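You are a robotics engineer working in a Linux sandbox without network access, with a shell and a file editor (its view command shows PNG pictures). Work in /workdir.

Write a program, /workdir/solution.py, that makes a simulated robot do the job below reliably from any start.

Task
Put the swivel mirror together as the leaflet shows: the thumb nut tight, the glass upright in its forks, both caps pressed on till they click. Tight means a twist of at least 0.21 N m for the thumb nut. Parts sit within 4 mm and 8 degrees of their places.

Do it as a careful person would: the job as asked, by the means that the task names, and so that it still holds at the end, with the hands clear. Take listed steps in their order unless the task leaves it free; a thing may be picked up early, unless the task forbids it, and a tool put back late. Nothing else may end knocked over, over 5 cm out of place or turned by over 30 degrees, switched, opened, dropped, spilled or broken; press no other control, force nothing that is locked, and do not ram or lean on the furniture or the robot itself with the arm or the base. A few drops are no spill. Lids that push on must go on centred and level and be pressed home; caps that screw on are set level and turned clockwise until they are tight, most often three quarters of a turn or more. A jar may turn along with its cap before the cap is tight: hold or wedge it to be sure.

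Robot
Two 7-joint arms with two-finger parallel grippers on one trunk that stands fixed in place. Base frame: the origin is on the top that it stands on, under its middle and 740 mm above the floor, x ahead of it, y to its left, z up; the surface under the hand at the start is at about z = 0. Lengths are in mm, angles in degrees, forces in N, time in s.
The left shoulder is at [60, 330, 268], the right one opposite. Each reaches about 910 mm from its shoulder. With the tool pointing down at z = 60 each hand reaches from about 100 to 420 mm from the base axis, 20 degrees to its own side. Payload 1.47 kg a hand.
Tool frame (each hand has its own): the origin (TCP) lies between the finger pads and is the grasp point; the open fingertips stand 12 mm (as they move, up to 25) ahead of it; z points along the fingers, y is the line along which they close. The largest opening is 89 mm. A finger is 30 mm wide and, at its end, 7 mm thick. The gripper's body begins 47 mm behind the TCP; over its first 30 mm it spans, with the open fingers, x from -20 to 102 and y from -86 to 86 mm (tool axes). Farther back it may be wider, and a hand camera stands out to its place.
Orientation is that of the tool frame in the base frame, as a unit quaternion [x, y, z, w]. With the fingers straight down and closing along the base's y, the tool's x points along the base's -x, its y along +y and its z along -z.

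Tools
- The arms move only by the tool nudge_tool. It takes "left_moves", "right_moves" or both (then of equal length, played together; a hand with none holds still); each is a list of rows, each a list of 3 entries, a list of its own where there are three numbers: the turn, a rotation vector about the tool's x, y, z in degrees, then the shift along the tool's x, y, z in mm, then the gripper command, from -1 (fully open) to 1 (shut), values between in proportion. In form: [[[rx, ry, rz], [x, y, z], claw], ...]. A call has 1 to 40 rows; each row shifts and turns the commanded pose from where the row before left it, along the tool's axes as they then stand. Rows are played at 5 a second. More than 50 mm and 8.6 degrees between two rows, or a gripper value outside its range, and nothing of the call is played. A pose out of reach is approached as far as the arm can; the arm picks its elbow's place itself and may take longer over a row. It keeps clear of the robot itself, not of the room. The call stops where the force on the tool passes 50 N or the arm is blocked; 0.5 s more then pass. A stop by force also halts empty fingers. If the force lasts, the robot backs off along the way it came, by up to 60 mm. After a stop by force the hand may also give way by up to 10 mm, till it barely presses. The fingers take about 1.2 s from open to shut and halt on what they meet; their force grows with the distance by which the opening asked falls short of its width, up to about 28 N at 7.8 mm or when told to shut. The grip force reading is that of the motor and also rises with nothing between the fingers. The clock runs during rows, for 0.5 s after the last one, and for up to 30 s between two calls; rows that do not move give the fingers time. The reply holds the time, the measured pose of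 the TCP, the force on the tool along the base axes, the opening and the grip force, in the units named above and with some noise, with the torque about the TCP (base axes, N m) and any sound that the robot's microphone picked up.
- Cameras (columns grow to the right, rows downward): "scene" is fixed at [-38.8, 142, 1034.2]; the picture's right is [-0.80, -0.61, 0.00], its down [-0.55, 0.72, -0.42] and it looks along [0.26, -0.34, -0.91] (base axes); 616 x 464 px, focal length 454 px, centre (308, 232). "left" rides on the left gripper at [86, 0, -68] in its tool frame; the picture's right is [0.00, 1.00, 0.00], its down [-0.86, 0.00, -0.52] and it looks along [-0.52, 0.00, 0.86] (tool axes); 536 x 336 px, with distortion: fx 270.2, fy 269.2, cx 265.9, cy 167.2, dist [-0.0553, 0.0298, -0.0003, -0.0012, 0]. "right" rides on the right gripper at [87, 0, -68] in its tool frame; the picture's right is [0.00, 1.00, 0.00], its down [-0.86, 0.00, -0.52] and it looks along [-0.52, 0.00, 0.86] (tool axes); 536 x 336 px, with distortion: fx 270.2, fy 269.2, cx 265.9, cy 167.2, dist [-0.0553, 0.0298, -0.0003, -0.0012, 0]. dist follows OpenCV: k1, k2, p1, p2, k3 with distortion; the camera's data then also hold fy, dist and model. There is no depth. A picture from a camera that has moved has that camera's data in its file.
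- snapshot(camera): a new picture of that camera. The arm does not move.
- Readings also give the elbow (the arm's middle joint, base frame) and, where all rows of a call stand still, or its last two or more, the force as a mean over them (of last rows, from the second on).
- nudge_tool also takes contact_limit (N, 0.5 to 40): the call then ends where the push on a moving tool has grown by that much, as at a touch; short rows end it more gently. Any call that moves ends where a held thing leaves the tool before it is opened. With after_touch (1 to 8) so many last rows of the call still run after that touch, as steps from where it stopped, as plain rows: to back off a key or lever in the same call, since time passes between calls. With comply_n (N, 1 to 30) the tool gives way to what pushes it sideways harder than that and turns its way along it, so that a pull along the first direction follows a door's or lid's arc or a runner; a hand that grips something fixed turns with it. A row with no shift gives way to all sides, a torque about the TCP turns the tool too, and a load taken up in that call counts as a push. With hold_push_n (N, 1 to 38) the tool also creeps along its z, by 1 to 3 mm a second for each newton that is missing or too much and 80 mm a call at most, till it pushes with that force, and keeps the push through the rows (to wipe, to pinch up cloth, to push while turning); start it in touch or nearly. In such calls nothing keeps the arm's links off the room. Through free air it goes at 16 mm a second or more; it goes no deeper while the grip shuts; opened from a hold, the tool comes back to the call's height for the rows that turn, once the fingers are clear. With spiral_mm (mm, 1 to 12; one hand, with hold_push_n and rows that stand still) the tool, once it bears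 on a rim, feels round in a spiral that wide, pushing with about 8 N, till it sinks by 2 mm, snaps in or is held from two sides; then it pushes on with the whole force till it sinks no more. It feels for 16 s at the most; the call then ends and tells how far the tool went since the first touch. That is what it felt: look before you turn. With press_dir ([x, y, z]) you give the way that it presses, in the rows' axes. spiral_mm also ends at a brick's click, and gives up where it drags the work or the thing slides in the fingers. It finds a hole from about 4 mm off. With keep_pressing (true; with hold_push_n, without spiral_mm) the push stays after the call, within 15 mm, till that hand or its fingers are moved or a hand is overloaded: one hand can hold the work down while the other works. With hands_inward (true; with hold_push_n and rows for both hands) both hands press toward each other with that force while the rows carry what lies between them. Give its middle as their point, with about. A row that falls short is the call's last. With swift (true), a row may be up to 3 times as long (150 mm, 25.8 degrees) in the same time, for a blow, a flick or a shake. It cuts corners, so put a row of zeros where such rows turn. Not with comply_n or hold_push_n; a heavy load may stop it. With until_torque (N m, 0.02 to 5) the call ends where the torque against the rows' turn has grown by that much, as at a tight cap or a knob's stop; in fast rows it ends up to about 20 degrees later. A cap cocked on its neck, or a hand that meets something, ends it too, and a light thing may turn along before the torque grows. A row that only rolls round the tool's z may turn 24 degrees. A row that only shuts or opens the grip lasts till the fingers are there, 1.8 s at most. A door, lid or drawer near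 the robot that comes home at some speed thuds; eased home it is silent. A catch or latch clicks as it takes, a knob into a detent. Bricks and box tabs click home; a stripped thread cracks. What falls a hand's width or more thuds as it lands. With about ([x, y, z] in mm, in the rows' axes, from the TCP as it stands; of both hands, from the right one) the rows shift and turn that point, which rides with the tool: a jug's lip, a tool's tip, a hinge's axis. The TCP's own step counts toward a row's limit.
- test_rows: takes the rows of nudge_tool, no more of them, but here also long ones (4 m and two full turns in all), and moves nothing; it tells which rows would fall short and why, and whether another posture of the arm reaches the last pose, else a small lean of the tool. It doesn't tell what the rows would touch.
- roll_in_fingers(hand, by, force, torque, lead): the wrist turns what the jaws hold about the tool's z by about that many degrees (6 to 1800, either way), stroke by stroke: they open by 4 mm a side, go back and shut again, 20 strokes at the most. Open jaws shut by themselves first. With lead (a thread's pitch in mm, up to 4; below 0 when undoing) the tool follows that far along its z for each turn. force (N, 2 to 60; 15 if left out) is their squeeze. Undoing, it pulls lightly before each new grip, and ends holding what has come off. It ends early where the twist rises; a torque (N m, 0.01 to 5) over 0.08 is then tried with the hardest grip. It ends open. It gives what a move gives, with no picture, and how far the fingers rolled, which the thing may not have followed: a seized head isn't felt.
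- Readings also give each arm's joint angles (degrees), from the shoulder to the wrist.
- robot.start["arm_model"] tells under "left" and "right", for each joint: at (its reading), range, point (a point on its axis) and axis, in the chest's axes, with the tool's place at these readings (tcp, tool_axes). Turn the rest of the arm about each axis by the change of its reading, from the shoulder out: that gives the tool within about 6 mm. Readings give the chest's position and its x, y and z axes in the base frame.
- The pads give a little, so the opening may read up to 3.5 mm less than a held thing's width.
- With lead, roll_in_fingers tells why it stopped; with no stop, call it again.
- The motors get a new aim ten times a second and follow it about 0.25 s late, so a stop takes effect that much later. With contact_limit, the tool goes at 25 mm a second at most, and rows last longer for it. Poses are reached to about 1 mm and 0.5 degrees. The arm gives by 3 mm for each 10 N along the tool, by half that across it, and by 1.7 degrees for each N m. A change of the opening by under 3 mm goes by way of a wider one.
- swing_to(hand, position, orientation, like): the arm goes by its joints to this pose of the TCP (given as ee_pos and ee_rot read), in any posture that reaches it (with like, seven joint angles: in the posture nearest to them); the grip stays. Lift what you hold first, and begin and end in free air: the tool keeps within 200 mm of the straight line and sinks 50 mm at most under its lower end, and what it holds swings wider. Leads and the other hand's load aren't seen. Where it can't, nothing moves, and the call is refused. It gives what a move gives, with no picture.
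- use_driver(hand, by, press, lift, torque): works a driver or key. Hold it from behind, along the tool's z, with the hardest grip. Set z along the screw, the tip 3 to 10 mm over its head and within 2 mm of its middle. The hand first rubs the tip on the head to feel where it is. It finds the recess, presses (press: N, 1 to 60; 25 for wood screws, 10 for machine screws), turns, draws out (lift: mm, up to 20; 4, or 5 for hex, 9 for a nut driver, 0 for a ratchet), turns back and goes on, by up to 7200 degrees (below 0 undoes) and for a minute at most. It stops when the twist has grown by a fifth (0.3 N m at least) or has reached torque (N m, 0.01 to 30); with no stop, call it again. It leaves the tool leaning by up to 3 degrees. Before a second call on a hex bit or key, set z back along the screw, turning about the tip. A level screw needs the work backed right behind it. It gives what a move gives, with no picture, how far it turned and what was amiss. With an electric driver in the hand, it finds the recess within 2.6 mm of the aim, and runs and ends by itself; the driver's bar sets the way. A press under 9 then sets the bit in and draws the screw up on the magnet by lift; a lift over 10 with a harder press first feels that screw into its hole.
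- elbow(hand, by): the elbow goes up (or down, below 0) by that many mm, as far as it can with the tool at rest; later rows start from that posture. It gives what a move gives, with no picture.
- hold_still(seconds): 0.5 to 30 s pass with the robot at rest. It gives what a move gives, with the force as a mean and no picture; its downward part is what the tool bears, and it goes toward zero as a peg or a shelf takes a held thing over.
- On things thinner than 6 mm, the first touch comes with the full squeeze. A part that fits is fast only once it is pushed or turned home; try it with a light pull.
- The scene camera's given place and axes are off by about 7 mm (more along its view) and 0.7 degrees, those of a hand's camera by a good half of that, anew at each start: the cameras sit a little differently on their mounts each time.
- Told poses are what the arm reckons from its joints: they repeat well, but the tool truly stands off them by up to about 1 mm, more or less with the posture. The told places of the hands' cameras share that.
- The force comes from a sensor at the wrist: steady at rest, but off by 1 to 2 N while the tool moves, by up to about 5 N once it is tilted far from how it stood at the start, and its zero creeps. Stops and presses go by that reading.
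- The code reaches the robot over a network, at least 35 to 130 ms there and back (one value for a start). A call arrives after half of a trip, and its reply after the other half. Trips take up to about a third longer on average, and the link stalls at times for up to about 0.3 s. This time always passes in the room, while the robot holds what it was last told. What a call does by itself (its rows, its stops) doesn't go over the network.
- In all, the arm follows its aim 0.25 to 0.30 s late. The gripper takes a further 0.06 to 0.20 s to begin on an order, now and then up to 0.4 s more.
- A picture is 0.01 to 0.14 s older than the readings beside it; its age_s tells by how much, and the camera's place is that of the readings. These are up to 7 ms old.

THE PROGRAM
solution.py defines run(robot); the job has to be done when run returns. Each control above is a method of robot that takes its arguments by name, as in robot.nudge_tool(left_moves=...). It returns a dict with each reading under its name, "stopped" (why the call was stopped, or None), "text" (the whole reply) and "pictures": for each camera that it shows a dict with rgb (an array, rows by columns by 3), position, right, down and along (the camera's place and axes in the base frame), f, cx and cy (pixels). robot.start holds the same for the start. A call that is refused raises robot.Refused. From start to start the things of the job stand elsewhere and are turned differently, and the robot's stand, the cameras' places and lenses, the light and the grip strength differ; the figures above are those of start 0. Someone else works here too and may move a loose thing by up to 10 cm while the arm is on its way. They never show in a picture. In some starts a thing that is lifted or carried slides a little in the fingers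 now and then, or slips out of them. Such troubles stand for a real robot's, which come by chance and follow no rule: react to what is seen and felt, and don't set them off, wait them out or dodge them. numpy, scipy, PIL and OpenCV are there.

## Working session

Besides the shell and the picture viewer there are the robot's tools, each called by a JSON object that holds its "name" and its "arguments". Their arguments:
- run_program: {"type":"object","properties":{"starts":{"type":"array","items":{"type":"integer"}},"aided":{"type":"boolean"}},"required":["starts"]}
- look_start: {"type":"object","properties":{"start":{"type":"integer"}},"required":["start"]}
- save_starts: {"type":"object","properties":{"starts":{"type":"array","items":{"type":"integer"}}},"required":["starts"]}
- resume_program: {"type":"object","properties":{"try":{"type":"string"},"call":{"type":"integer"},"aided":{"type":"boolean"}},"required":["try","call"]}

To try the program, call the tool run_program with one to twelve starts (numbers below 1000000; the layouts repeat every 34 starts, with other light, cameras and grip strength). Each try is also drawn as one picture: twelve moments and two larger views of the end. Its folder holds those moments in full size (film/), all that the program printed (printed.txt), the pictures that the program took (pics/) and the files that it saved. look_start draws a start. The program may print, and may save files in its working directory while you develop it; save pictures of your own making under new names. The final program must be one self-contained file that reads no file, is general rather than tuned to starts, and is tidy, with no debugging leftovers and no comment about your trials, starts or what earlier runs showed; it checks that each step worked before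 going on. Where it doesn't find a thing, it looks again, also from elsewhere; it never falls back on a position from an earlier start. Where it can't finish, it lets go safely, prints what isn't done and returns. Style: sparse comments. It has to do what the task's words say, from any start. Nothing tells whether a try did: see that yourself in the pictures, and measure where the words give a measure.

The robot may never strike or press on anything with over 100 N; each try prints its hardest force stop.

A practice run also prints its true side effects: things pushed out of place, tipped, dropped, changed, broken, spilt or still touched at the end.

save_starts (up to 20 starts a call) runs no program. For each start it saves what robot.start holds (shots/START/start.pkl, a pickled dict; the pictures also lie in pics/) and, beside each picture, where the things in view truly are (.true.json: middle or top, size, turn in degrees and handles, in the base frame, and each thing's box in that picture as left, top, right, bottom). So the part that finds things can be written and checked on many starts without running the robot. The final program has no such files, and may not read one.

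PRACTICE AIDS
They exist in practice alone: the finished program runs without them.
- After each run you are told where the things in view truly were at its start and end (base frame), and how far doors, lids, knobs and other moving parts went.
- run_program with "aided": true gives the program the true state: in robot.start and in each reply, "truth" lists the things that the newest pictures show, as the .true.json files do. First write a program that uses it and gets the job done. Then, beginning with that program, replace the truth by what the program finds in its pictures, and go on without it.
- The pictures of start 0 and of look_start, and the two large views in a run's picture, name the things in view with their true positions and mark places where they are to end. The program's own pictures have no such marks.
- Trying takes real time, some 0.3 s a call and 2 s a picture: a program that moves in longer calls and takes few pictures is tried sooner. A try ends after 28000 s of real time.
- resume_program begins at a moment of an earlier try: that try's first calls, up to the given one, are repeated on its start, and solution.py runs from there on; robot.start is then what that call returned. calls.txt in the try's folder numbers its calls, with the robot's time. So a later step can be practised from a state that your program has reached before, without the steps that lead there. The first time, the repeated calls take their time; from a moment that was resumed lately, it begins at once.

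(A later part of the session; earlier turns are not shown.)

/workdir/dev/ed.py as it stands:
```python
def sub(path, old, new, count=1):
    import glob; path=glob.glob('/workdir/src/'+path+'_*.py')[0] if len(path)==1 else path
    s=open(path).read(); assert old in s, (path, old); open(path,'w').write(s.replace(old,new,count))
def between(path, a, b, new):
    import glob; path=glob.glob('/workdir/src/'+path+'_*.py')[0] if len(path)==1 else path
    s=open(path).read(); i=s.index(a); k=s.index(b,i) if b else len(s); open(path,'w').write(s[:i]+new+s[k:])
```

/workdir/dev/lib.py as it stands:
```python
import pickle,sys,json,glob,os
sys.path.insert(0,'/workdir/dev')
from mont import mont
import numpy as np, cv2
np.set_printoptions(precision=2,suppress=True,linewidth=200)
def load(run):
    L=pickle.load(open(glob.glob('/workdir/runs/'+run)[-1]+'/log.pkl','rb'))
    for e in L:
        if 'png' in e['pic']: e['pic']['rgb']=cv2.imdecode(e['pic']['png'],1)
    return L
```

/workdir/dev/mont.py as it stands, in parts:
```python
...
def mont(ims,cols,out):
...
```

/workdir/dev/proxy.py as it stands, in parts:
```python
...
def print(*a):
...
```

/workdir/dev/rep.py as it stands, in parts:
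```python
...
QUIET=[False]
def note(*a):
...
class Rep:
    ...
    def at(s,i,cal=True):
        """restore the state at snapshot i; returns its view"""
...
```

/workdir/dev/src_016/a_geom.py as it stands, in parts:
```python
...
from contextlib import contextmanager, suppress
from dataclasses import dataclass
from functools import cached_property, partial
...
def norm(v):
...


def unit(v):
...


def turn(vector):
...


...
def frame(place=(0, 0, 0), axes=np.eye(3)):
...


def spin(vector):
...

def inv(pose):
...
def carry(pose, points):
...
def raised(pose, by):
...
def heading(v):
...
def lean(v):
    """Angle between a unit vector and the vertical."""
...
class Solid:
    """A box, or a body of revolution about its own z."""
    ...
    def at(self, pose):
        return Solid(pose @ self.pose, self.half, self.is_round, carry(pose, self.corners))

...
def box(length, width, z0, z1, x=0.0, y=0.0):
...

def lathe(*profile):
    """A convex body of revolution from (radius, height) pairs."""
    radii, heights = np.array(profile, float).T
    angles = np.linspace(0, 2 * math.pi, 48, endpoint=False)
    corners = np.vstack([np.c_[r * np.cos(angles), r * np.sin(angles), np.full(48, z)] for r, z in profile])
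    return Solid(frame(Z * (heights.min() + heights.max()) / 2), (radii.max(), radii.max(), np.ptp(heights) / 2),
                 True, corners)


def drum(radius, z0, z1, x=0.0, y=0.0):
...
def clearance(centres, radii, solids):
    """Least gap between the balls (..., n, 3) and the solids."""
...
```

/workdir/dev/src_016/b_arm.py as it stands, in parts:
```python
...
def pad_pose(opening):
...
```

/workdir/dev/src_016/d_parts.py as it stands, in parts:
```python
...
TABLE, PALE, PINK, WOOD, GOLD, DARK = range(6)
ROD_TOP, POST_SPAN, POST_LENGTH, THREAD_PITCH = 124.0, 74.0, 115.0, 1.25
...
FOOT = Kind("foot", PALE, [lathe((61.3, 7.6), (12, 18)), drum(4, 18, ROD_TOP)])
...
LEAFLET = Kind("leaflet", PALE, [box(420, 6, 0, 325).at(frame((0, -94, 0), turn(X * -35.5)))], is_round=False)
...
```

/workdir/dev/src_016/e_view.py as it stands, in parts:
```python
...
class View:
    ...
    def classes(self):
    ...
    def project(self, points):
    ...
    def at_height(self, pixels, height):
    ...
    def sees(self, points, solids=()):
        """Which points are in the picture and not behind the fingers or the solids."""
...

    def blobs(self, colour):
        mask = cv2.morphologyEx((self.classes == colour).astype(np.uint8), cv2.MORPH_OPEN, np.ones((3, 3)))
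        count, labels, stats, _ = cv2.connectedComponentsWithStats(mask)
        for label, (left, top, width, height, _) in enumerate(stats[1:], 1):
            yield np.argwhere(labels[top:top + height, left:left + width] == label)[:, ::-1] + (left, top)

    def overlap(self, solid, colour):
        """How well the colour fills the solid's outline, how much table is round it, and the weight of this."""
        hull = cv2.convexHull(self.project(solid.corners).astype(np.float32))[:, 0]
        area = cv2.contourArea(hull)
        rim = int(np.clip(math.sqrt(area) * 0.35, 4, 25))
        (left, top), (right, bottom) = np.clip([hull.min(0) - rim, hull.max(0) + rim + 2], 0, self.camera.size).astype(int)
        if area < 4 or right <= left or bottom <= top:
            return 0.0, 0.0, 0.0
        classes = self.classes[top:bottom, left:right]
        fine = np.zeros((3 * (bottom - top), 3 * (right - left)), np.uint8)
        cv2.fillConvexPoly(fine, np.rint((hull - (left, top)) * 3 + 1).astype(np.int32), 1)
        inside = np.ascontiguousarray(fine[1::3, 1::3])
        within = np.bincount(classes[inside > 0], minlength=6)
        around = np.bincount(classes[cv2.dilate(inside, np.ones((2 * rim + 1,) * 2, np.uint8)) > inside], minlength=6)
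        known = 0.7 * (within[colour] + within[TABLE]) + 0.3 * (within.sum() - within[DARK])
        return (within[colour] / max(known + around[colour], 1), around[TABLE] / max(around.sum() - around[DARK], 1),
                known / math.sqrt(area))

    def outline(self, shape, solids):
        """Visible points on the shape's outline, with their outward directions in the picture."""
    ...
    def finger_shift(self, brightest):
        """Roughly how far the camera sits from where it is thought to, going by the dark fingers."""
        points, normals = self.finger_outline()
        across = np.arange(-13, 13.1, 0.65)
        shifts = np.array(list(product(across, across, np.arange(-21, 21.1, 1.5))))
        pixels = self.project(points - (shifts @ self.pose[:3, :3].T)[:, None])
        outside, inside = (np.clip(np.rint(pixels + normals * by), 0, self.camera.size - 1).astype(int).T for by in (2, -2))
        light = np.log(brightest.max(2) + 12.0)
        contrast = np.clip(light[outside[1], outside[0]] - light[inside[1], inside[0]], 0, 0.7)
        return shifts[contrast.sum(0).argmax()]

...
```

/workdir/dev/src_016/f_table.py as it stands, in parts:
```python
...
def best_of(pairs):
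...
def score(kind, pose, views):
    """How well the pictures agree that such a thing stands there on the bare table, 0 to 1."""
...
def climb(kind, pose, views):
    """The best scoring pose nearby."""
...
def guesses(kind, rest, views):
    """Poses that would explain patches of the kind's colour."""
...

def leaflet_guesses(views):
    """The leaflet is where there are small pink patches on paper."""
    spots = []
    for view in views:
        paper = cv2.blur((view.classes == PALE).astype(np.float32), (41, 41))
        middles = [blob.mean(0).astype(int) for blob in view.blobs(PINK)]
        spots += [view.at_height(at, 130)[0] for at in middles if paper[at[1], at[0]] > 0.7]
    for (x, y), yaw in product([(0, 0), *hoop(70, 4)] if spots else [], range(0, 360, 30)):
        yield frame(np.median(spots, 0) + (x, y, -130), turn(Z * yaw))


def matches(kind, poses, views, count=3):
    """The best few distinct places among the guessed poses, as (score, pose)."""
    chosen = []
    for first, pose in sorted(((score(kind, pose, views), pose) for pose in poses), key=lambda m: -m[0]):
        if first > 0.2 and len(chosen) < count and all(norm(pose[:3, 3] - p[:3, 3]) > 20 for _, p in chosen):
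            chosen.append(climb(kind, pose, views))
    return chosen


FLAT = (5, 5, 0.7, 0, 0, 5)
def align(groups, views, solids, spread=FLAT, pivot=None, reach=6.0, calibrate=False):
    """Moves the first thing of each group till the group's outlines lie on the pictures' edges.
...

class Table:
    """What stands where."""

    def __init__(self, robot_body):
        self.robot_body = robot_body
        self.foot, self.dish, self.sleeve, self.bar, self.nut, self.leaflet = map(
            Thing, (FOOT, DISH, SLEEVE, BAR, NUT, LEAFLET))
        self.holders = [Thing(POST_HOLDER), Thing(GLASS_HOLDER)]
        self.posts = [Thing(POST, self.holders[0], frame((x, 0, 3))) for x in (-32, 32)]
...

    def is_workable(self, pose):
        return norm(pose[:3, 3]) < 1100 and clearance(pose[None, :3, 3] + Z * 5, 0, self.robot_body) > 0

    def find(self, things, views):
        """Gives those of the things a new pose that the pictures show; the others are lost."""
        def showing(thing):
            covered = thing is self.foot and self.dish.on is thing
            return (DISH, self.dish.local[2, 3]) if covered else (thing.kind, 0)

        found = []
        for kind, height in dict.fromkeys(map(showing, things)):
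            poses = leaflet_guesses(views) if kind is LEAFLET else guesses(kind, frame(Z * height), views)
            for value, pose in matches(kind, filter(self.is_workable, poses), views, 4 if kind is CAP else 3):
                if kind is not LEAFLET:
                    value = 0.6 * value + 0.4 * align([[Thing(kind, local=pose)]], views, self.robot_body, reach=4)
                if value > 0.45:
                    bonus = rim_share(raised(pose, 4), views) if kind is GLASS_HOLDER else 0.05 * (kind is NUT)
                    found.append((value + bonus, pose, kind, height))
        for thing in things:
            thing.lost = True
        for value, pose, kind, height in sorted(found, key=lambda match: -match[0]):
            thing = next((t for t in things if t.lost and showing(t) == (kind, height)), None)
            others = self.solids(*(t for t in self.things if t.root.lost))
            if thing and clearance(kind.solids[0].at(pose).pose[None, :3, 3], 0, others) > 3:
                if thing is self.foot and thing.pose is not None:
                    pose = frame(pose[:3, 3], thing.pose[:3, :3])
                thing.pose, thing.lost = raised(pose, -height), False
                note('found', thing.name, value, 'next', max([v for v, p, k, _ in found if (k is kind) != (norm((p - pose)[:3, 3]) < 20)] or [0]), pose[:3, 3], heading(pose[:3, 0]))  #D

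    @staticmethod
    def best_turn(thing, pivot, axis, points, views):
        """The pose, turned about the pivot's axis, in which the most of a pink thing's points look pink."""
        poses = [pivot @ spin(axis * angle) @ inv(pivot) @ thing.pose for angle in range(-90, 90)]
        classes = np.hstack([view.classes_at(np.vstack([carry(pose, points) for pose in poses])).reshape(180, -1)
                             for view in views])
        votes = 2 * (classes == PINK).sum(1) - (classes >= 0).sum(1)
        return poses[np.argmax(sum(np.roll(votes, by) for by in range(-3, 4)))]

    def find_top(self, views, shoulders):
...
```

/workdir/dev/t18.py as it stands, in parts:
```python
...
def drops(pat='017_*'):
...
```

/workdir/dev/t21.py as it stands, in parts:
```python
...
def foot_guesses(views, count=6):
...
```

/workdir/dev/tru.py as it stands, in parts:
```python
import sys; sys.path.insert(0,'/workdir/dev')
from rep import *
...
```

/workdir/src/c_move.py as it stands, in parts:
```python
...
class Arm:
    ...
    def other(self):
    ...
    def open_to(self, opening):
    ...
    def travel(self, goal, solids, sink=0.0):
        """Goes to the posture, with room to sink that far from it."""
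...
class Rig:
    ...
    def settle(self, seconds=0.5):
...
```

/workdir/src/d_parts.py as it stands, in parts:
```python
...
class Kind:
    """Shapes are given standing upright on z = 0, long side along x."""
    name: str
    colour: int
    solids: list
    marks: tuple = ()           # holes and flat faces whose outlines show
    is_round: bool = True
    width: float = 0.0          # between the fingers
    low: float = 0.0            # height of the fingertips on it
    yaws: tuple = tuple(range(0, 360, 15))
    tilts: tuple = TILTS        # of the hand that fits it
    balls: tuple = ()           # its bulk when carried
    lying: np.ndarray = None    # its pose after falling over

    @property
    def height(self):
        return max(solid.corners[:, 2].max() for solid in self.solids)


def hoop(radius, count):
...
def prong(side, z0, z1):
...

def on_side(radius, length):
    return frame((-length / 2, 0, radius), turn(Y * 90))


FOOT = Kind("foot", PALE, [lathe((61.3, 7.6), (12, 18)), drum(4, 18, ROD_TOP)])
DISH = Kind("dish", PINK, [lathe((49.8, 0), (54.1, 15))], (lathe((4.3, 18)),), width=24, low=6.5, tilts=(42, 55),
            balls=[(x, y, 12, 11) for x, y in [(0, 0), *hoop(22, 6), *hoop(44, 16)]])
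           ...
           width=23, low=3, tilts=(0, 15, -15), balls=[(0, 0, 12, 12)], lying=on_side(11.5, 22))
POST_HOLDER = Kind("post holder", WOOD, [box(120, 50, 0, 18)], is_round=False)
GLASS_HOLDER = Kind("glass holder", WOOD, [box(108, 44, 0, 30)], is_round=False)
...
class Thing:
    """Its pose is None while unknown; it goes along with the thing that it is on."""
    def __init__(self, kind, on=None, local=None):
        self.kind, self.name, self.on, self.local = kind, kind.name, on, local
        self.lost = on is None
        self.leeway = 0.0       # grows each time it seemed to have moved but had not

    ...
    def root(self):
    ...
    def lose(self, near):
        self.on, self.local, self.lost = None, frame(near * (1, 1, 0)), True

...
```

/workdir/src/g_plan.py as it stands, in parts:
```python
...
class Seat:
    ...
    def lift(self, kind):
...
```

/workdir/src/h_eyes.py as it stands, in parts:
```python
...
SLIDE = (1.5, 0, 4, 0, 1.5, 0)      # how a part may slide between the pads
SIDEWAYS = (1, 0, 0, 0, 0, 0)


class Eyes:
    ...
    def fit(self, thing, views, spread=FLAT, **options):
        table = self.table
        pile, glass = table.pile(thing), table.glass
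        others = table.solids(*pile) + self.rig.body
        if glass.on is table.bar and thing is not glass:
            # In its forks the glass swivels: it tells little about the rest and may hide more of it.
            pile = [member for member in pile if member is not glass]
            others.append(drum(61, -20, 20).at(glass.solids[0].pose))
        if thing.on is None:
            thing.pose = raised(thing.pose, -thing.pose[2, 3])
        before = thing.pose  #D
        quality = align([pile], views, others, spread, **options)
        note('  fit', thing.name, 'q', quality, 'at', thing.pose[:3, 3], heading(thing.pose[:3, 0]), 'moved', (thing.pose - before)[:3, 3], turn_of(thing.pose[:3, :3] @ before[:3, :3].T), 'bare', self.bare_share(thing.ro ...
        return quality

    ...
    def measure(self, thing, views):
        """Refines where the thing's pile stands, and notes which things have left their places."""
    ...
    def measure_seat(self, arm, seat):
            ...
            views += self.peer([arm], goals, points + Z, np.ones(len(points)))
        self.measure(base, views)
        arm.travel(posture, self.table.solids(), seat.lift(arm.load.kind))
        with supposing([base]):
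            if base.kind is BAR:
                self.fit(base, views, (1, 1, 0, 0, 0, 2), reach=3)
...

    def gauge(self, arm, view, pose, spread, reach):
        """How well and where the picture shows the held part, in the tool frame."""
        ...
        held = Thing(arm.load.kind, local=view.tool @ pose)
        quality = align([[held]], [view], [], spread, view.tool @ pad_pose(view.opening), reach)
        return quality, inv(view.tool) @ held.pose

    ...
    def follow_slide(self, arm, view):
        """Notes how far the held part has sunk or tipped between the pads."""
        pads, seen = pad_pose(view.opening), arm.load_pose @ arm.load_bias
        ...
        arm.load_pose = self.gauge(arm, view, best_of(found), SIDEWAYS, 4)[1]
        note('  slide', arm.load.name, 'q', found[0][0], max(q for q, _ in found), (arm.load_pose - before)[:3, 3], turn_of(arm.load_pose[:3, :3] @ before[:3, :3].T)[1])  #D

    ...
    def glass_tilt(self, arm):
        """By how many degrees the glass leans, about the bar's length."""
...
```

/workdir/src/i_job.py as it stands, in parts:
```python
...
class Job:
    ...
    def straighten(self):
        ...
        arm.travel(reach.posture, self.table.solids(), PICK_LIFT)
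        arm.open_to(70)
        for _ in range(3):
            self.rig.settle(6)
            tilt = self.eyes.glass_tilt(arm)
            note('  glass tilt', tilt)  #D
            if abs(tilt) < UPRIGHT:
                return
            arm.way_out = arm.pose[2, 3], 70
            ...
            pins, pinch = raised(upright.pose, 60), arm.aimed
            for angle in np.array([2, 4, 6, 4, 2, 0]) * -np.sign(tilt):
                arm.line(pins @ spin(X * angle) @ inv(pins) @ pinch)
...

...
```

```bash
cd /workdir && cat > /tmp/e2.py <<'EOF'
import sys; sys.path.insert(0,'/workdir/dev')
from ed import *
sub('h',"""        self.measure(base, views)
        arm.travel(posture, self.table.solids(), seat.lift(arm.load.kind))
""","""        self.measure(base, views)
        if goals:
            arm.travel(posture, self.table.solids(), seat.lift(arm.load.kind))
""")
# post yaw in the hand
sub('h',"def gauge(self, arm, view, pose, spread, reach):","def gauge(self, arm, view, pose, spread, reach, pivot=None):")
sub('h',"""        quality = align([[held]], [view], [], spread, view.tool @ pad_pose(view.opening), reach)
""","""        pivot = pad_pose(view.opening) if pivot is None else pivot
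        quality = align([[held]], [view], [], spread, view.tool @ pivot, reach)
""")
sub('h',"""        note('  slide', arm.load.name""","""        if arm.load.kind is POST:
            quality, pose = self.gauge(arm, view, arm.load_pose, ROLL, 4, arm.load_pose @ frame(Z * 75))
            rolled = heading((inv(arm.load_pose) @ pose)[:3, 0])
            note('  rolled', rolled, quality)  #D
            if quality > 0.7 and abs(rolled) > 2.5:
                arm.load_pose = arm.load_pose @ spin(Z * rolled)
        note('  slide', arm.load.name""")
sub('h',"sunk or tipped between","sunk, tipped or rolled between")
sub('h',"""SIDEWAYS = (1, 0, 0, 0, 0, 0)
""","""SIDEWAYS = (1, 0, 0, 0, 0, 0)
ROLL = (0.5, 0.5, 0.5, 0, 0, 4)
""")
# straighten
sub('i',"""        arm.open_to(70)
        for _ in range(3):
            self.rig.settle(6)
            tilt = self.eyes.glass_tilt(arm)
""","""        arm.open_to(70)
        tilt, beyond = 0.0, 3.0
        for _ in range(5):
            self.rig.settle(6)
            before, tilt = tilt, self.eyes.glass_tilt(arm)
            beyond = max(beyond + 1.5 * np.sign(before * tilt), 0)
""")
sub('i',"np.array([2, 4, 6, 4, 2, 0]) * -np.sign(tilt)","np.array([1, 2, 3, 2, 1, 0]) / 3 * beyond * -np.sign(tilt)")

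# geometry: tray
sub('a',"return Solid(pose @ self.pose,","return type(self)(pose @ self.pose,")
sub('a',"""def lathe(*profile):""","""def lathe(*profile, shape=Solid):""")
sub('a',"""    return Solid(frame(Z * (heights.min()""","""    return shape(frame(Z * (heights.min()""")
between('d',"def on_side","FOOT =",'''class Tray(Solid):
    """The dish, with the groove between its hub and its rim."""

    def groove(self, points):
        p = carry(inv(self.pose), points)
        return np.minimum(18 - np.abs(norm(p[..., :2]) - 31), p[..., 2] + 3.5)

    def distance(self, points):
        return np.maximum(super().distance(points), self.groove(points))

    def hides(self, points, eye):
        return super().hides(points, eye) & (self.groove(points) < 0)


''')
sub('d',"""    lying: np.ndarray = None    # its pose after falling over

    @property
    def height(self):
        return max(solid.corners[:, 2].max() for solid in self.solids)
""","""    falls: tuple = ()           # angles about x at which it can come to lie

    @cached_property
    def corners(self):
        return np.vstack([solid.corners for solid in self.solids])

    @property
    def height(self):
        return self.corners[:, 2].max()

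    def grounded(self, pose):
        return raised(pose, -carry(pose, self.corners)[:, 2].min())
""")
between('d',"DISH = Kind","POST_HOLDER",'''DISH = Kind("dish", PINK, [lathe((49.8, 0), (54.1, 15), shape=Tray)], (lathe((4.3, 18)),), width=24, low=6.5,
            tilts=(42, 55), balls=[(x, y, 12, 11) for x, y in [(0, 0), *hoop(22, 6), *hoop(44, 16)]])
SLEEVE = Kind("sleeve", PALE, [drum(11, 0, 60)], (lathe((4.3, 60)), lathe((4.3, 0))), width=22, low=30,
              balls=[(0, 0, z, 12) for z in (12, 30, 50)], falls=(90,))
BAR = Kind("cross bar", PINK, [box(175.6, 22, 0, 16)],
           (lathe((4.4, 16)), *(box(6.5, 12.5, 16, 16, x) for x in (-POST_SPAN, POST_SPAN))), is_round=False,
           width=22, low=3, yaws=(0, 180), balls=[(x, 0, 11, 11) for x in range(-80, 81, 16)], falls=(90, -90))
NUT = Kind("thumb nut", GOLD, [drum(14.7, 4, 15), drum(9, 0, 4)],
           (lathe((4.1, 15)), lathe((14.7, 15)), lathe((4.1, 0))),
           width=28.5, low=2.5, tilts=(0,), balls=[(0, 0, 15, 15)], falls=(90, 180))
POST = Kind("post", PALE, [drum(8, 15, 94), box(6, 12, 0, 15), *(prong(s, 94, POST_LENGTH) for s in (-1, 1))],
            tuple(prong(s, POST_LENGTH, POST_LENGTH) for s in (-1, 1)), is_round=False, width=16, low=66,
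            balls=[(0, 0, z, 9) for z in range(9, 110, 11)])
GLASS = Kind("glass", PINK,
             [lathe((57.4, -7), (60, -4.2), (60, 4.2), (57.4, 7)).at(frame(Z * 60, turn(X * 90))),
              *(drum(3, 65, 83).at(frame(Z * 60, turn(Y * side))) for side in (-90, 90))],
             is_round=False, width=14, low=92, yaws=(0, 180),
             balls=[(x, 0, 60 + z, 9) for x, z in hoop(52, 24) + hoop(26, 8)]
             + [(x, 0, 60, 5) for x in (-79, -68, 68, 79)])
CAP = Kind("cap", GOLD, [lathe((11, 0), (11, 14), (10.3, 16.7), (8.4, 19.2), (5.5, 20.9), (1.9, 21.9))],
           (lathe((8.3, 0)),), width=23, low=3, tilts=(0, 15, -15), balls=[(0, 0, 12, 12)], falls=(90, 117, 180))
''')
sub('d',"""        self.leeway = 0.0 ""","""        self.level = 0.0        # height at which it was found
        self.leeway = 0.0 """)
sub('d',"""        self.on, self.local, self.lost = None, frame(near * (1, 1, 0)), True""",
"""        self.on, self.local, self.level, self.lost = None, frame(near * (1, 1, 0)), 0.0, True""")
sub('h',"thing.pose = raised(thing.pose, -thing.pose[2, 3])","thing.pose = raised(thing.pose, thing.level - thing.pose[2, 3])")
sub('e',"""    def blobs(self, colour):""",'''    def without(self, colour, solids):
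        """A copy for finding that colour, blind to it on the solids and with the pink parts as background."""
        view, pixels = copy(self), np.argwhere(self.classes == colour)
        view.classes = np.where((self.classes == PINK) & (colour != PINK), TABLE, self.classes)
        if len(pixels):
            rows, columns = pixels[~self.sees(self.at_height(pixels[:, ::-1], 0), solids)].T
            view.classes[rows, columns] = DARK
        return view

    def blobs(self, colour):''')
sub('a',"from dataclasses","from copy import copy\nfrom dataclasses")
sub('e',"""        (left, top), (right, bottom) = np.clip([hull.min(0) - rim, hull.max(0) + rim + 2], 0, self.camera.size).astype(int)
""","""        bounds = np.clip([hull.min(0) - rim, hull.max(0) + rim + 2], 0, self.camera.size)
        (left, top), (right, bottom) = bounds.astype(int)
""")
sub('e',"""        outside, inside = (np.clip(np.rint(pixels + normals * by), 0, self.camera.size - 1).astype(int).T for by in (2, -2))
""","""        outside, inside = (np.clip(np.rint(pixels + normals * by), 0, self.camera.size - 1).astype(int).T
                           for by in (2, -2))
""")
# foot
sub('f',"""def leaflet_guesses""",'''def foot_guesses(views):
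    """The foot mirrors whatever is round it, so it is found by its rim: each edge votes for a middle."""
    (radius, _, height), borders = FOOT.corners[0], np.arange(-1100, 1101, 4.0)
    votes = 0
    for view in views:
        grey = cv2.GaussianBlur(view.rgb[..., 1], (0, 0), 1)
        edges = cv2.Canny(grey, 12, 24) > 0
        if edges.any():
            pixels = np.argwhere(edges)[:, ::-1]
            slopes = np.stack([cv2.Sobel(grey, cv2.CV_32F, *order, ksize=7)[edges] for order in ((0, 1), (1, 0))], 1)
            points, nexts = (view.at_height(at, height) for at in (pixels, pixels + unit(slopes) * (1, -1)))
            across = np.cross(unit(nexts - points), Z) * radius
            votes += np.histogram2d(*np.vstack([points + across, points - across]).T[:2], borders)[0]
    votes = cv2.GaussianBlur(votes, (0, 0), 1) - cv2.GaussianBlur(votes, (0, 0), 3)
    for _ in range(7):
        column, row = cv2.minMaxLoc(votes)[3]
        cv2.circle(votes, (column, row), 8, 0, -1)
        yield frame((borders[row] + 2, borders[column] + 2, 0))


def leaflet_guesses''')
sub('f',"""class Table:""",'''def sightings(kind, height, views, solids):
    """Where such a thing seems to stand upright at that height, as (certainty, pose)."""
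    def edge_share(pose):
        return align([[Thing(kind, local=pose)]], views, solids, reach=4)

    def workable(poses):
        return [p for p in poses if norm(p[:3, 3]) < 1100 and clearance(p[None, :3, 3] + Z * 5, 0, solids) > 0]

    if kind is FOOT:
        return [(edge_share(pose) - 0.15, pose) for pose in workable(foot_guesses(views))]
    if kind is LEAFLET:
        return matches(kind, workable(leaflet_guesses(views)), views, 3)
    found = matches(kind, workable(guesses(kind, frame(Z * height), views)), views, 4 if kind is CAP else 3)
    return [(0.6 * value + 0.4 * edge_share(pose), pose) for value, pose in found]


def fallen_sightings(kind, views, solids):
    """The same for a part that may lie any way up, and lean or lie on other things."""
    rests = [kind.grounded(spin(X * angle)) for angle in (0, *kind.falls)]
    poses = [pose for rest in rests for height in range(0, 210, 15)
             for pose in guesses(kind, raised(spin(Z * 90 * kind.is_round) @ rest, height), views)]
    for (_, guess), rest in product(matches(kind, poses, views, 2), rests):
        for yaw in range(0, 360, 45 if kind.is_round and abs(rest[2, 2]) < 0.9 else 360):
            middle = frame(kind.solids[0].at(guess).pose[:3, 3], turn(Z * (heading(guess[:3, 0]) + yaw)))
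            start = middle @ frame(-kind.solids[0].at(rest).pose[:3, 3]) @ rest
            for pose, spread in (kind.grounded(start), FLAT), (start, (5, 5, 5, 7, 7, 7)):
                part = Thing(kind, local=climb(kind, pose, views)[1])
                for reach in (10, 4):
                    share = align([[part]], views, solids, spread, frame(part.solids[0].pose[:3, 3]), reach)
                corners = carry(part.pose, kind.corners)
                body = np.linspace(corners, corners.mean(0), 12).reshape(-1, 3)
                gap = min(corners[:, 2].min(), max(clearance(body, 4, solids), 0))
                doubt = 0.06 * (spread is not FLAT) + max(abs(gap) - 2, 0) / 50
                yield 0.4 * score(kind, part.pose, views) + 0.6 * share - doubt, part.pose


class Table:''')
between('f',"    def is_workable","    def find(","")
between('f',"            poses = leaflet_guesses(views) if kind","                if value > 0.45","""            for value, pose in sightings(kind, height, views, self.robot_body):
""")
sub('f',"def matches(kind, poses, views, count=3):","def matches(kind, poses, views, count):")
sub('f',"""    @staticmethod
    def best_turn""",'''    def find_again(self, thing, views):
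        if thing not in self.parts:
            self.find([thing], views)
            return
        thing.lost = True
        known = [other for other in self.things if not other.root.lost]
        alike = [solid for other in known if other.kind.colour == thing.kind.colour or other is self.leaflet
                 for solid in other.solids]
        views = [view.without(thing.kind.colour, alike + self.wall + self.robot_body) for view in views]
        solids = [solid for other in known for solid in other.solids] + self.robot_body
        found = [match for match in fallen_sightings(thing.kind, views, solids) if match[0] > 0.45]
        if found:
            thing.pose = best_of(found)
            thing.level, thing.lost = thing.pose[2, 3], False
            note('found again', thing.name, thing.solids[0].pose[:3, 3], *[f'{v:.2f}/{lean(p[:3, 2]):.0f}' for v, p in sorted(found, key=lambda m: -m[0])[:6]])  #D

    @staticmethod
    def best_turn''')
EOF
python3 /tmp/e2.py; cat dev/drop.py; cat > dev/t22.py <<'EOF'
from t18 import *
import rep
rep.QUIET[0]=True
for s,r,name,ix,tr in drops():
    if name not in sys.argv[1].split(','): continue
    r.at(ix[0]); V=[r.view(i) for i in ix]; tb=r.tb
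    P=[p for p in tb.parts if p.name==name]; part=min(P,key=lambda p:(not p.lost, 0 if p.pose is None else norm(p.pose[:2,3]-tr[0][:2])))
    L=[]; rep.note=lambda *a: L.extend(a[3:]) if a[0]=='found again' else 0
    part.on=None; t0=time.time(); tb.find_again(part,V)
    c=None if part.lost else carry(part.pose,Z*part.kind.height/2)
    print(s,ix,name,tr,'LOST' if part.lost else 'err %s lean %.0f'%((c-tr[0]).round(1),lean(part.pose[:3,2])),*L,'t%.0f'%(time.time()-t0),flush=True)
EOF
OMP_NUM_THREADS=1 python3 dev/t22.py "thumb nut,dish,cross bar" & OMP_NUM_THREADS=1 python3 dev/t22.py "cap,sleeve" > /tmp/o2 2>&1; wait; cat /tmp/o2
```

```text
def run(robot):
    job=Job(robot); tb,eyes,pl,rig=job.table,job.eyes,job.planner,job.rig
    rg=np.random.default_rng(int(abs(robot.start['left_ee_pos'][1])*10))
    eyes.survey()
    N={'foot':'mirror foot','dish':'trinket dish','sleeve':'stem sleeve','post':'fork post','glass':'round mirror','cap':'post cap'}
    def viewpoints(target):
        eye=eyes.cameras[rig.arms[0]].mount
        return [frame(target,aim(yaw,tilt))@frame(-carry(eye,(0,-0.15*far,far))) for yaw,tilt,far in product(range(0,360,30),(0,25,50),(250,300))]
    built=rg.random()<0.6
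    if built:
        for p in tb.dish,tb.sleeve: job.persist(partial(job.fit,p))
    known=[]
    for part in [tb.nut,tb.caps[0],tb.bar,tb.caps[1]]+([] if built else [tb.sleeve,tb.dish])+[tb.posts[0]]:
        try:
            for a in rig.arms: a.back_out()
            seats=[Seat(tb.foot,frame(Z*110),14)]
            plan=pl.direct(part,seats)
            near=plan.pick is not None and rg.random()<0.5
            if plan.pick is None: plan=pl.direct(part,pl.spots(part,part.pose[:3,3])[:2] or seats)
            if plan.pick is None: continue
            arm=plan.pick.arm; job.pick(part,plan.pick)
            if near:
                reach=pl.delivery(arm,seats[0]); arm.travel(reach.posture,tb.solids())
                a=rg.uniform(0,6.3); d=rg.uniform(20,70)+(40 if part is tb.dish else 0)
                arm.line(frame((d*math.cos(a),d*math.sin(a),0))@arm.aimed)
            else:
                arm.rise(rg.uniform(1,90)); arm.line(arm.aimed@spin([rg.uniform(-15,15),rg.uniform(-15,15),0]))
            at=(arm.pose@arm.load_pose)[:3,3]; arm.load=None; arm.open_to(part.kind.width+6); rig.settle(4); arm.open_to(89)
            o=robot.snapshot(camera=arm.name); keep(eyes,arm,arm.pose[:3,:3])
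            others=[t.pose[:3,3] for t in tb.parts if t.kind is part.kind and t.pose is not None]+[k for n,k in known if n is part.kind]
            tr=[t for t in o['truth'] if t['name']==N.get(part.name,part.name) and all(norm((np.array(t['centre'])-k)[:2])>8 for k in others)]
            note('DROP',part.name,'near' if near else 'free',at,[(t['centre'],t['yaw'],t.get('tilt')) for t in tr])
            if not tr: continue
            c=np.array(tr[0]['centre'],float); known.append((part.kind,c))
            if c[2]<0: continue
            views=[]; pts=c+np.array([(x,y,22) for x,y in hoop(15,8)])
            for _ in range(3): views+=eyes.peer(rig.arms,viewpoints(c),pts,np.ones(8),views)
            note('VIEWS',part.name,len(_LOG)-len(views)+1,len(_LOG))
        except Trouble as e:
            print(e)
            for a in rig.arms:
                if a.load: a.load=None; a.open_to(80)
            for t in tb.things:
                if t.lost: t.pose=None
102 [13, 14, 15] thumb nut ([202.0, 218.0, 8.0], -11.0, 180) err [-0.   0.1 -4.1] lean 0 0.86/0 0.82/180 0.79/0 0.55/160 0.52/101 0.50/90 t11
102 [27, 28, 29] cross bar ([383.0, -69.0, 8.0], -124.0, 0) err [ 0.3  0.3 -0.2] lean 0 0.96/0 0.96/0 0.90/1 0.90/1 0.58/90 0.58/90 t4
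102 [48, 49, 50] dish ([249.0, -258.0, 20.0], -15.0, 14) err [ 0.5  0.5 -0.4] lean 13 0.92/13 0.91/13 0.73/0 0.72/0 t1
103 [13, 14, 15] thumb nut ([182.0, 70.0, 8.0], 172.0, 0) err [-0.6  0.6 -0.3] lean 0 0.88/0 0.87/0 0.81/1 0.81/2 0.62/155 0.57/180 t13
103 [27, 28, 29] cross bar ([283.0, 39.0, 11.0], 81.0, 90) err [0.  0.2 0.2] lean 90 0.92/90 0.92/90 0.92/90 0.92/90 0.86/90 0.86/90 t3
103 [48, 49, 50] dish ([255.0, -143.0, 9.0], 98.0, 0) err [-0.4  0.2 -1.3] lean 0 0.98/0 0.98/0 0.92/0 0.92/0 t1
104 [13, 14, 15] thumb nut ([372.0, 220.0, 8.0], 76.0, 0) err [-1.1  0.3 -0.1] lean 0 0.91/0 0.90/0 0.85/1 0.85/1 0.66/180 0.65/180 t12
104 [27, 28, 29] cross bar ([462.0, 364.0, 8.0], 90.0, 0) err [-0.9 -0.  -0.2] lean 0 0.93/0 0.92/0 0.87/2 0.87/2 0.64/90 0.63/90 t3
104 [48, 49, 50] dish ([191.0, 200.0, 9.0], -156.0, 0) err [-0.2  0.7 -1.3] lean 0 0.98/0 0.98/0 0.92/0 0.92/0 t1
105 [24, 25, 26] thumb nut ([394.0, -259.0, 30.0], -81.0, 180) err [-0.1  0.5 -4.2] lean 0 0.81/0 0.79/0 0.69/143 0.67/158 0.60/111 0.60/122 t11
105 [38, 39, 40] cross bar ([409.0, -344.0, 11.0], 3.0, 90) err [-0.6 -0.1 -0.4] lean 90 0.93/90 0.93/90 0.92/90 0.92/90 0.87/90 0.86/90 t3
106 [31, 32, 33] cross bar ([283.0, 103.0, 11.0], 106.0, 90) err [ 0.2 -0.2  1. ] lean 90 0.94/90 0.93/90 0.93/90 0.93/90 0.88/90 0.88/90 t4
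108 [34, 35, 36] cross bar ([270.0, 120.0, 8.0], -136.0, 0) err [-0.4  0.5  0.4] lean 0 0.96/0 0.96/0 0.90/1 0.80/101 0.80/101 0.78/79 t4
109 [27, 28, 29] thumb nut ([306.0, -135.0, 8.0], -75.0, 0) err [-0.7 -0.4 -1.1] lean 0 0.92/0 0.91/0 0.86/2 0.85/2 0.72/180 0.71/180 t13
109 [41, 42, 43] cross bar ([219.0, 69.0, 8.0], 9.0, 180) err [-0.3 -0.2  1. ] lean 0 0.93/0 0.93/0 0.88/0 0.88/0 0.73/90 0.72/90 t3
110 [13, 14, 15] thumb nut ([416.0, 306.0, 8.0], 125.0, 0) err [ 0.4  0.3 -0.3] lean 0 0.89/0 0.89/0 0.83/1 0.83/1 0.55/180 0.55/180 t12
110 [24, 25, 26] cross bar ([93.0, 18.0, 11.0], -135.0, 90) err [ 0.2 -0.  -0.1] lean 90 0.84/90 0.84/90 0.79/89 0.71/102 0.58/90 0.57/90 t3
110 [45, 46, 47] dish ([197.0, 40.0, 25.0], -129.0, 19) err [ 1.  -0.3 -1.7] lean 19 0.85/19 0.85/19 0.56/0 0.55/0 t1
102 [20, 21, 22] cap ([226.0, 400.0, 12.0], 24.0, 90) err [ 0.1  0.2 -0.3] lean 90 0.94/90 0.94/90 0.94/90 0.86/95 0.78/90 0.76/13 t9
102 [34, 35, 36] cap ([270.0, -238.0, 12.0], 38.0, 90) err [ 0.3 -0.5 -0.6] lean 90 0.90/90 0.89/90 0.89/90 0.89/90 0.85/91 0.83/88 t9
102 [41, 42, 43] sleeve ([192.0, 15.0, 10.0], 156.0, 90) err [0.4 0.5 0.4] lean 90 0.95/90 0.95/90 0.95/90 0.95/90 0.95/90 0.95/90 t5
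103 [20, 21, 22] cap ([884.0, -30.0, 11.0], 170.0, 0) err [-1.  -0.2  0.2] lean 0 0.94/0 0.90/0 0.86/6 0.85/6 0.75/90 0.75/90 t10
103 [34, 35, 36] cap ([562.0, -171.0, 11.0], -84.0, 0) err [ 0.6 -0.  -0.6] lean 0 0.86/0 0.84/90 0.83/90 0.82/90 0.81/2 0.81/81 t9
103 [41, 42, 43] sleeve ([188.0, -220.0, 10.0], 62.0, 90) err [0.3 0.4 0.4] lean 90 0.94/90 0.94/90 0.94/90 0.94/90 0.94/90 0.94/90 t7
104 [20, 21, 22] cap ([504.0, 348.0, 12.0], -32.0, 90) err [-1.3 -0.3 -0.8] lean 90 0.90/90 0.90/90 0.90/90 0.90/90 0.89/90 0.89/90 t10
104 [34, 35, 36] cap ([362.0, 189.0, 12.0], -121.0, 90) err [138.2 154.4  -0.8] lean 90 0.89/90 0.89/90 0.88/90 0.88/85 0.88/90 0.87/90 t8
104 [41, 42, 43] sleeve ([341.0, 45.0, 10.0], -75.0, 90) err [-0.9  0.4  0.1] lean 90 0.91/90 0.91/90 0.91/90 0.91/90 0.91/90 0.91/90 t6
105 [31, 32, 33] cap ([452.0, -341.0, 11.0], 30.0, 180) err [-0.3  0.2  0.3] lean 180 0.84/180 0.82/180 0.77/177 0.76/178 0.67/17 0.67/90 t10
105 [45, 46, 47] cap ([300.0, -58.0, 11.0], -143.0, 0) err [-0.3  0.  -1. ] lean 0 0.85/0 0.84/0 0.81/3 0.78/3 0.64/90 0.64/90 t9
106 [24, 25, 26] cap ([332.0, -531.0, 11.0], 92.0, 0) err [ 0.8 -0.3 -1.7] lean 0 0.84/0 0.83/0 0.79/1 0.78/1 0.64/103 0.64/103 t10
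108 [27, 28, 29] cap ([314.0, -318.0, 33.0], 137.0, 0) err [  0.7   4.  -21. ] lean 117 0.58/117 0.57/117 0.56/0 0.56/87 0.55/90 0.54/90 t8
108 [41, 42, 43] cap ([354.0, -569.0, 12.0], 179.0, 90) err [ 0.  -0.7 -0.6] lean 90 0.93/90 0.93/90 0.93/90 0.93/90 0.93/90 0.84/90 t9
109 [34, 35, 36] cap ([629.0, 88.0, 11.0], -167.0, 0) err [-0.9 -0.4 -0.7] lean 0 0.94/0 0.94/0 0.88/0 0.88/0 0.72/90 0.72/90 t9
110 [31, 32, 33] cap ([264.0, -33.0, 12.0], 74.0, 117) err [-0.2 -0.1 -0.8] lean 117 0.82/117 0.82/117 0.80/117 0.79/115 0.78/116 0.77/114 t7
110 [38, 39, 40] sleeve ([222.0, 61.0, 10.0], -13.0, 90) err [-0.2  0.1  0.3] lean 90 0.93/90 0.93/90 0.93/90 0.93/90 0.93/90 0.93/90 t5
```

```bash
cd /workdir && cat > dev/t23.py <<'EOF'
from t18 import *
import rep
rep.QUIET[0]=True
ims=[]
for s,r,name,ix,tr in drops():
    if f'{s}:{ix[0]}' not in sys.argv[1].split(','): continue
    r.at(ix[0]); V=[r.view(i) for i in ix]; tb=r.tb
    part=[p for p in tb.parts if p.name==name][0]; k=part.kind
    t=Thing(k,local=frame(tr[0],turn(X*tr[2]))@frame(-Z*k.height/2))
    q=align([[t]],V,[],(3,3,.01,0,0,0),reach=4); print(s,name,q,carry(t.pose,Z*k.height/2)-tr[0])
    for v in V:
        u=v.project(np.array(tr[0],float)); h=32; sc=4
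        im=cv2.resize(cv2.getRectSubPix(v.rgb[:,:,::-1].copy(),(2*h,2*h),tuple(map(float,u))),None,fx=sc,fy=sc,interpolation=cv2.INTER_CUBIC); ims.append(im.copy())
        for sh in t.shapes:
            p,n=v.outline(sh,t.solids)
            for w in v.project(p): cv2.circle(im,tuple(((w-u+h)*sc-.5).round().astype(int)),1,(255,0,0),-1)
        ims.append(im)
mont(ims,6,'view/m.png')
EOF
OMP_NUM_THREADS=1 python3 dev/t23.py 102:13,105:24,103:13,108:27,103:34
```

```text
102 thumb nut 0.7096774193548387 [-0.05  0.1  -0.  ]
103 thumb nut 0.8530805687203792 [-0.58  0.58 -0.  ]
103 cap 0.7361111111111112 [ 0.51 -0.01 -0.  ]
105 thumb nut 0.7087378640776699 [-0.07  0.51  0.  ]
108 cap 0.76 [ 0.76 -0.65 -0.  ]
```

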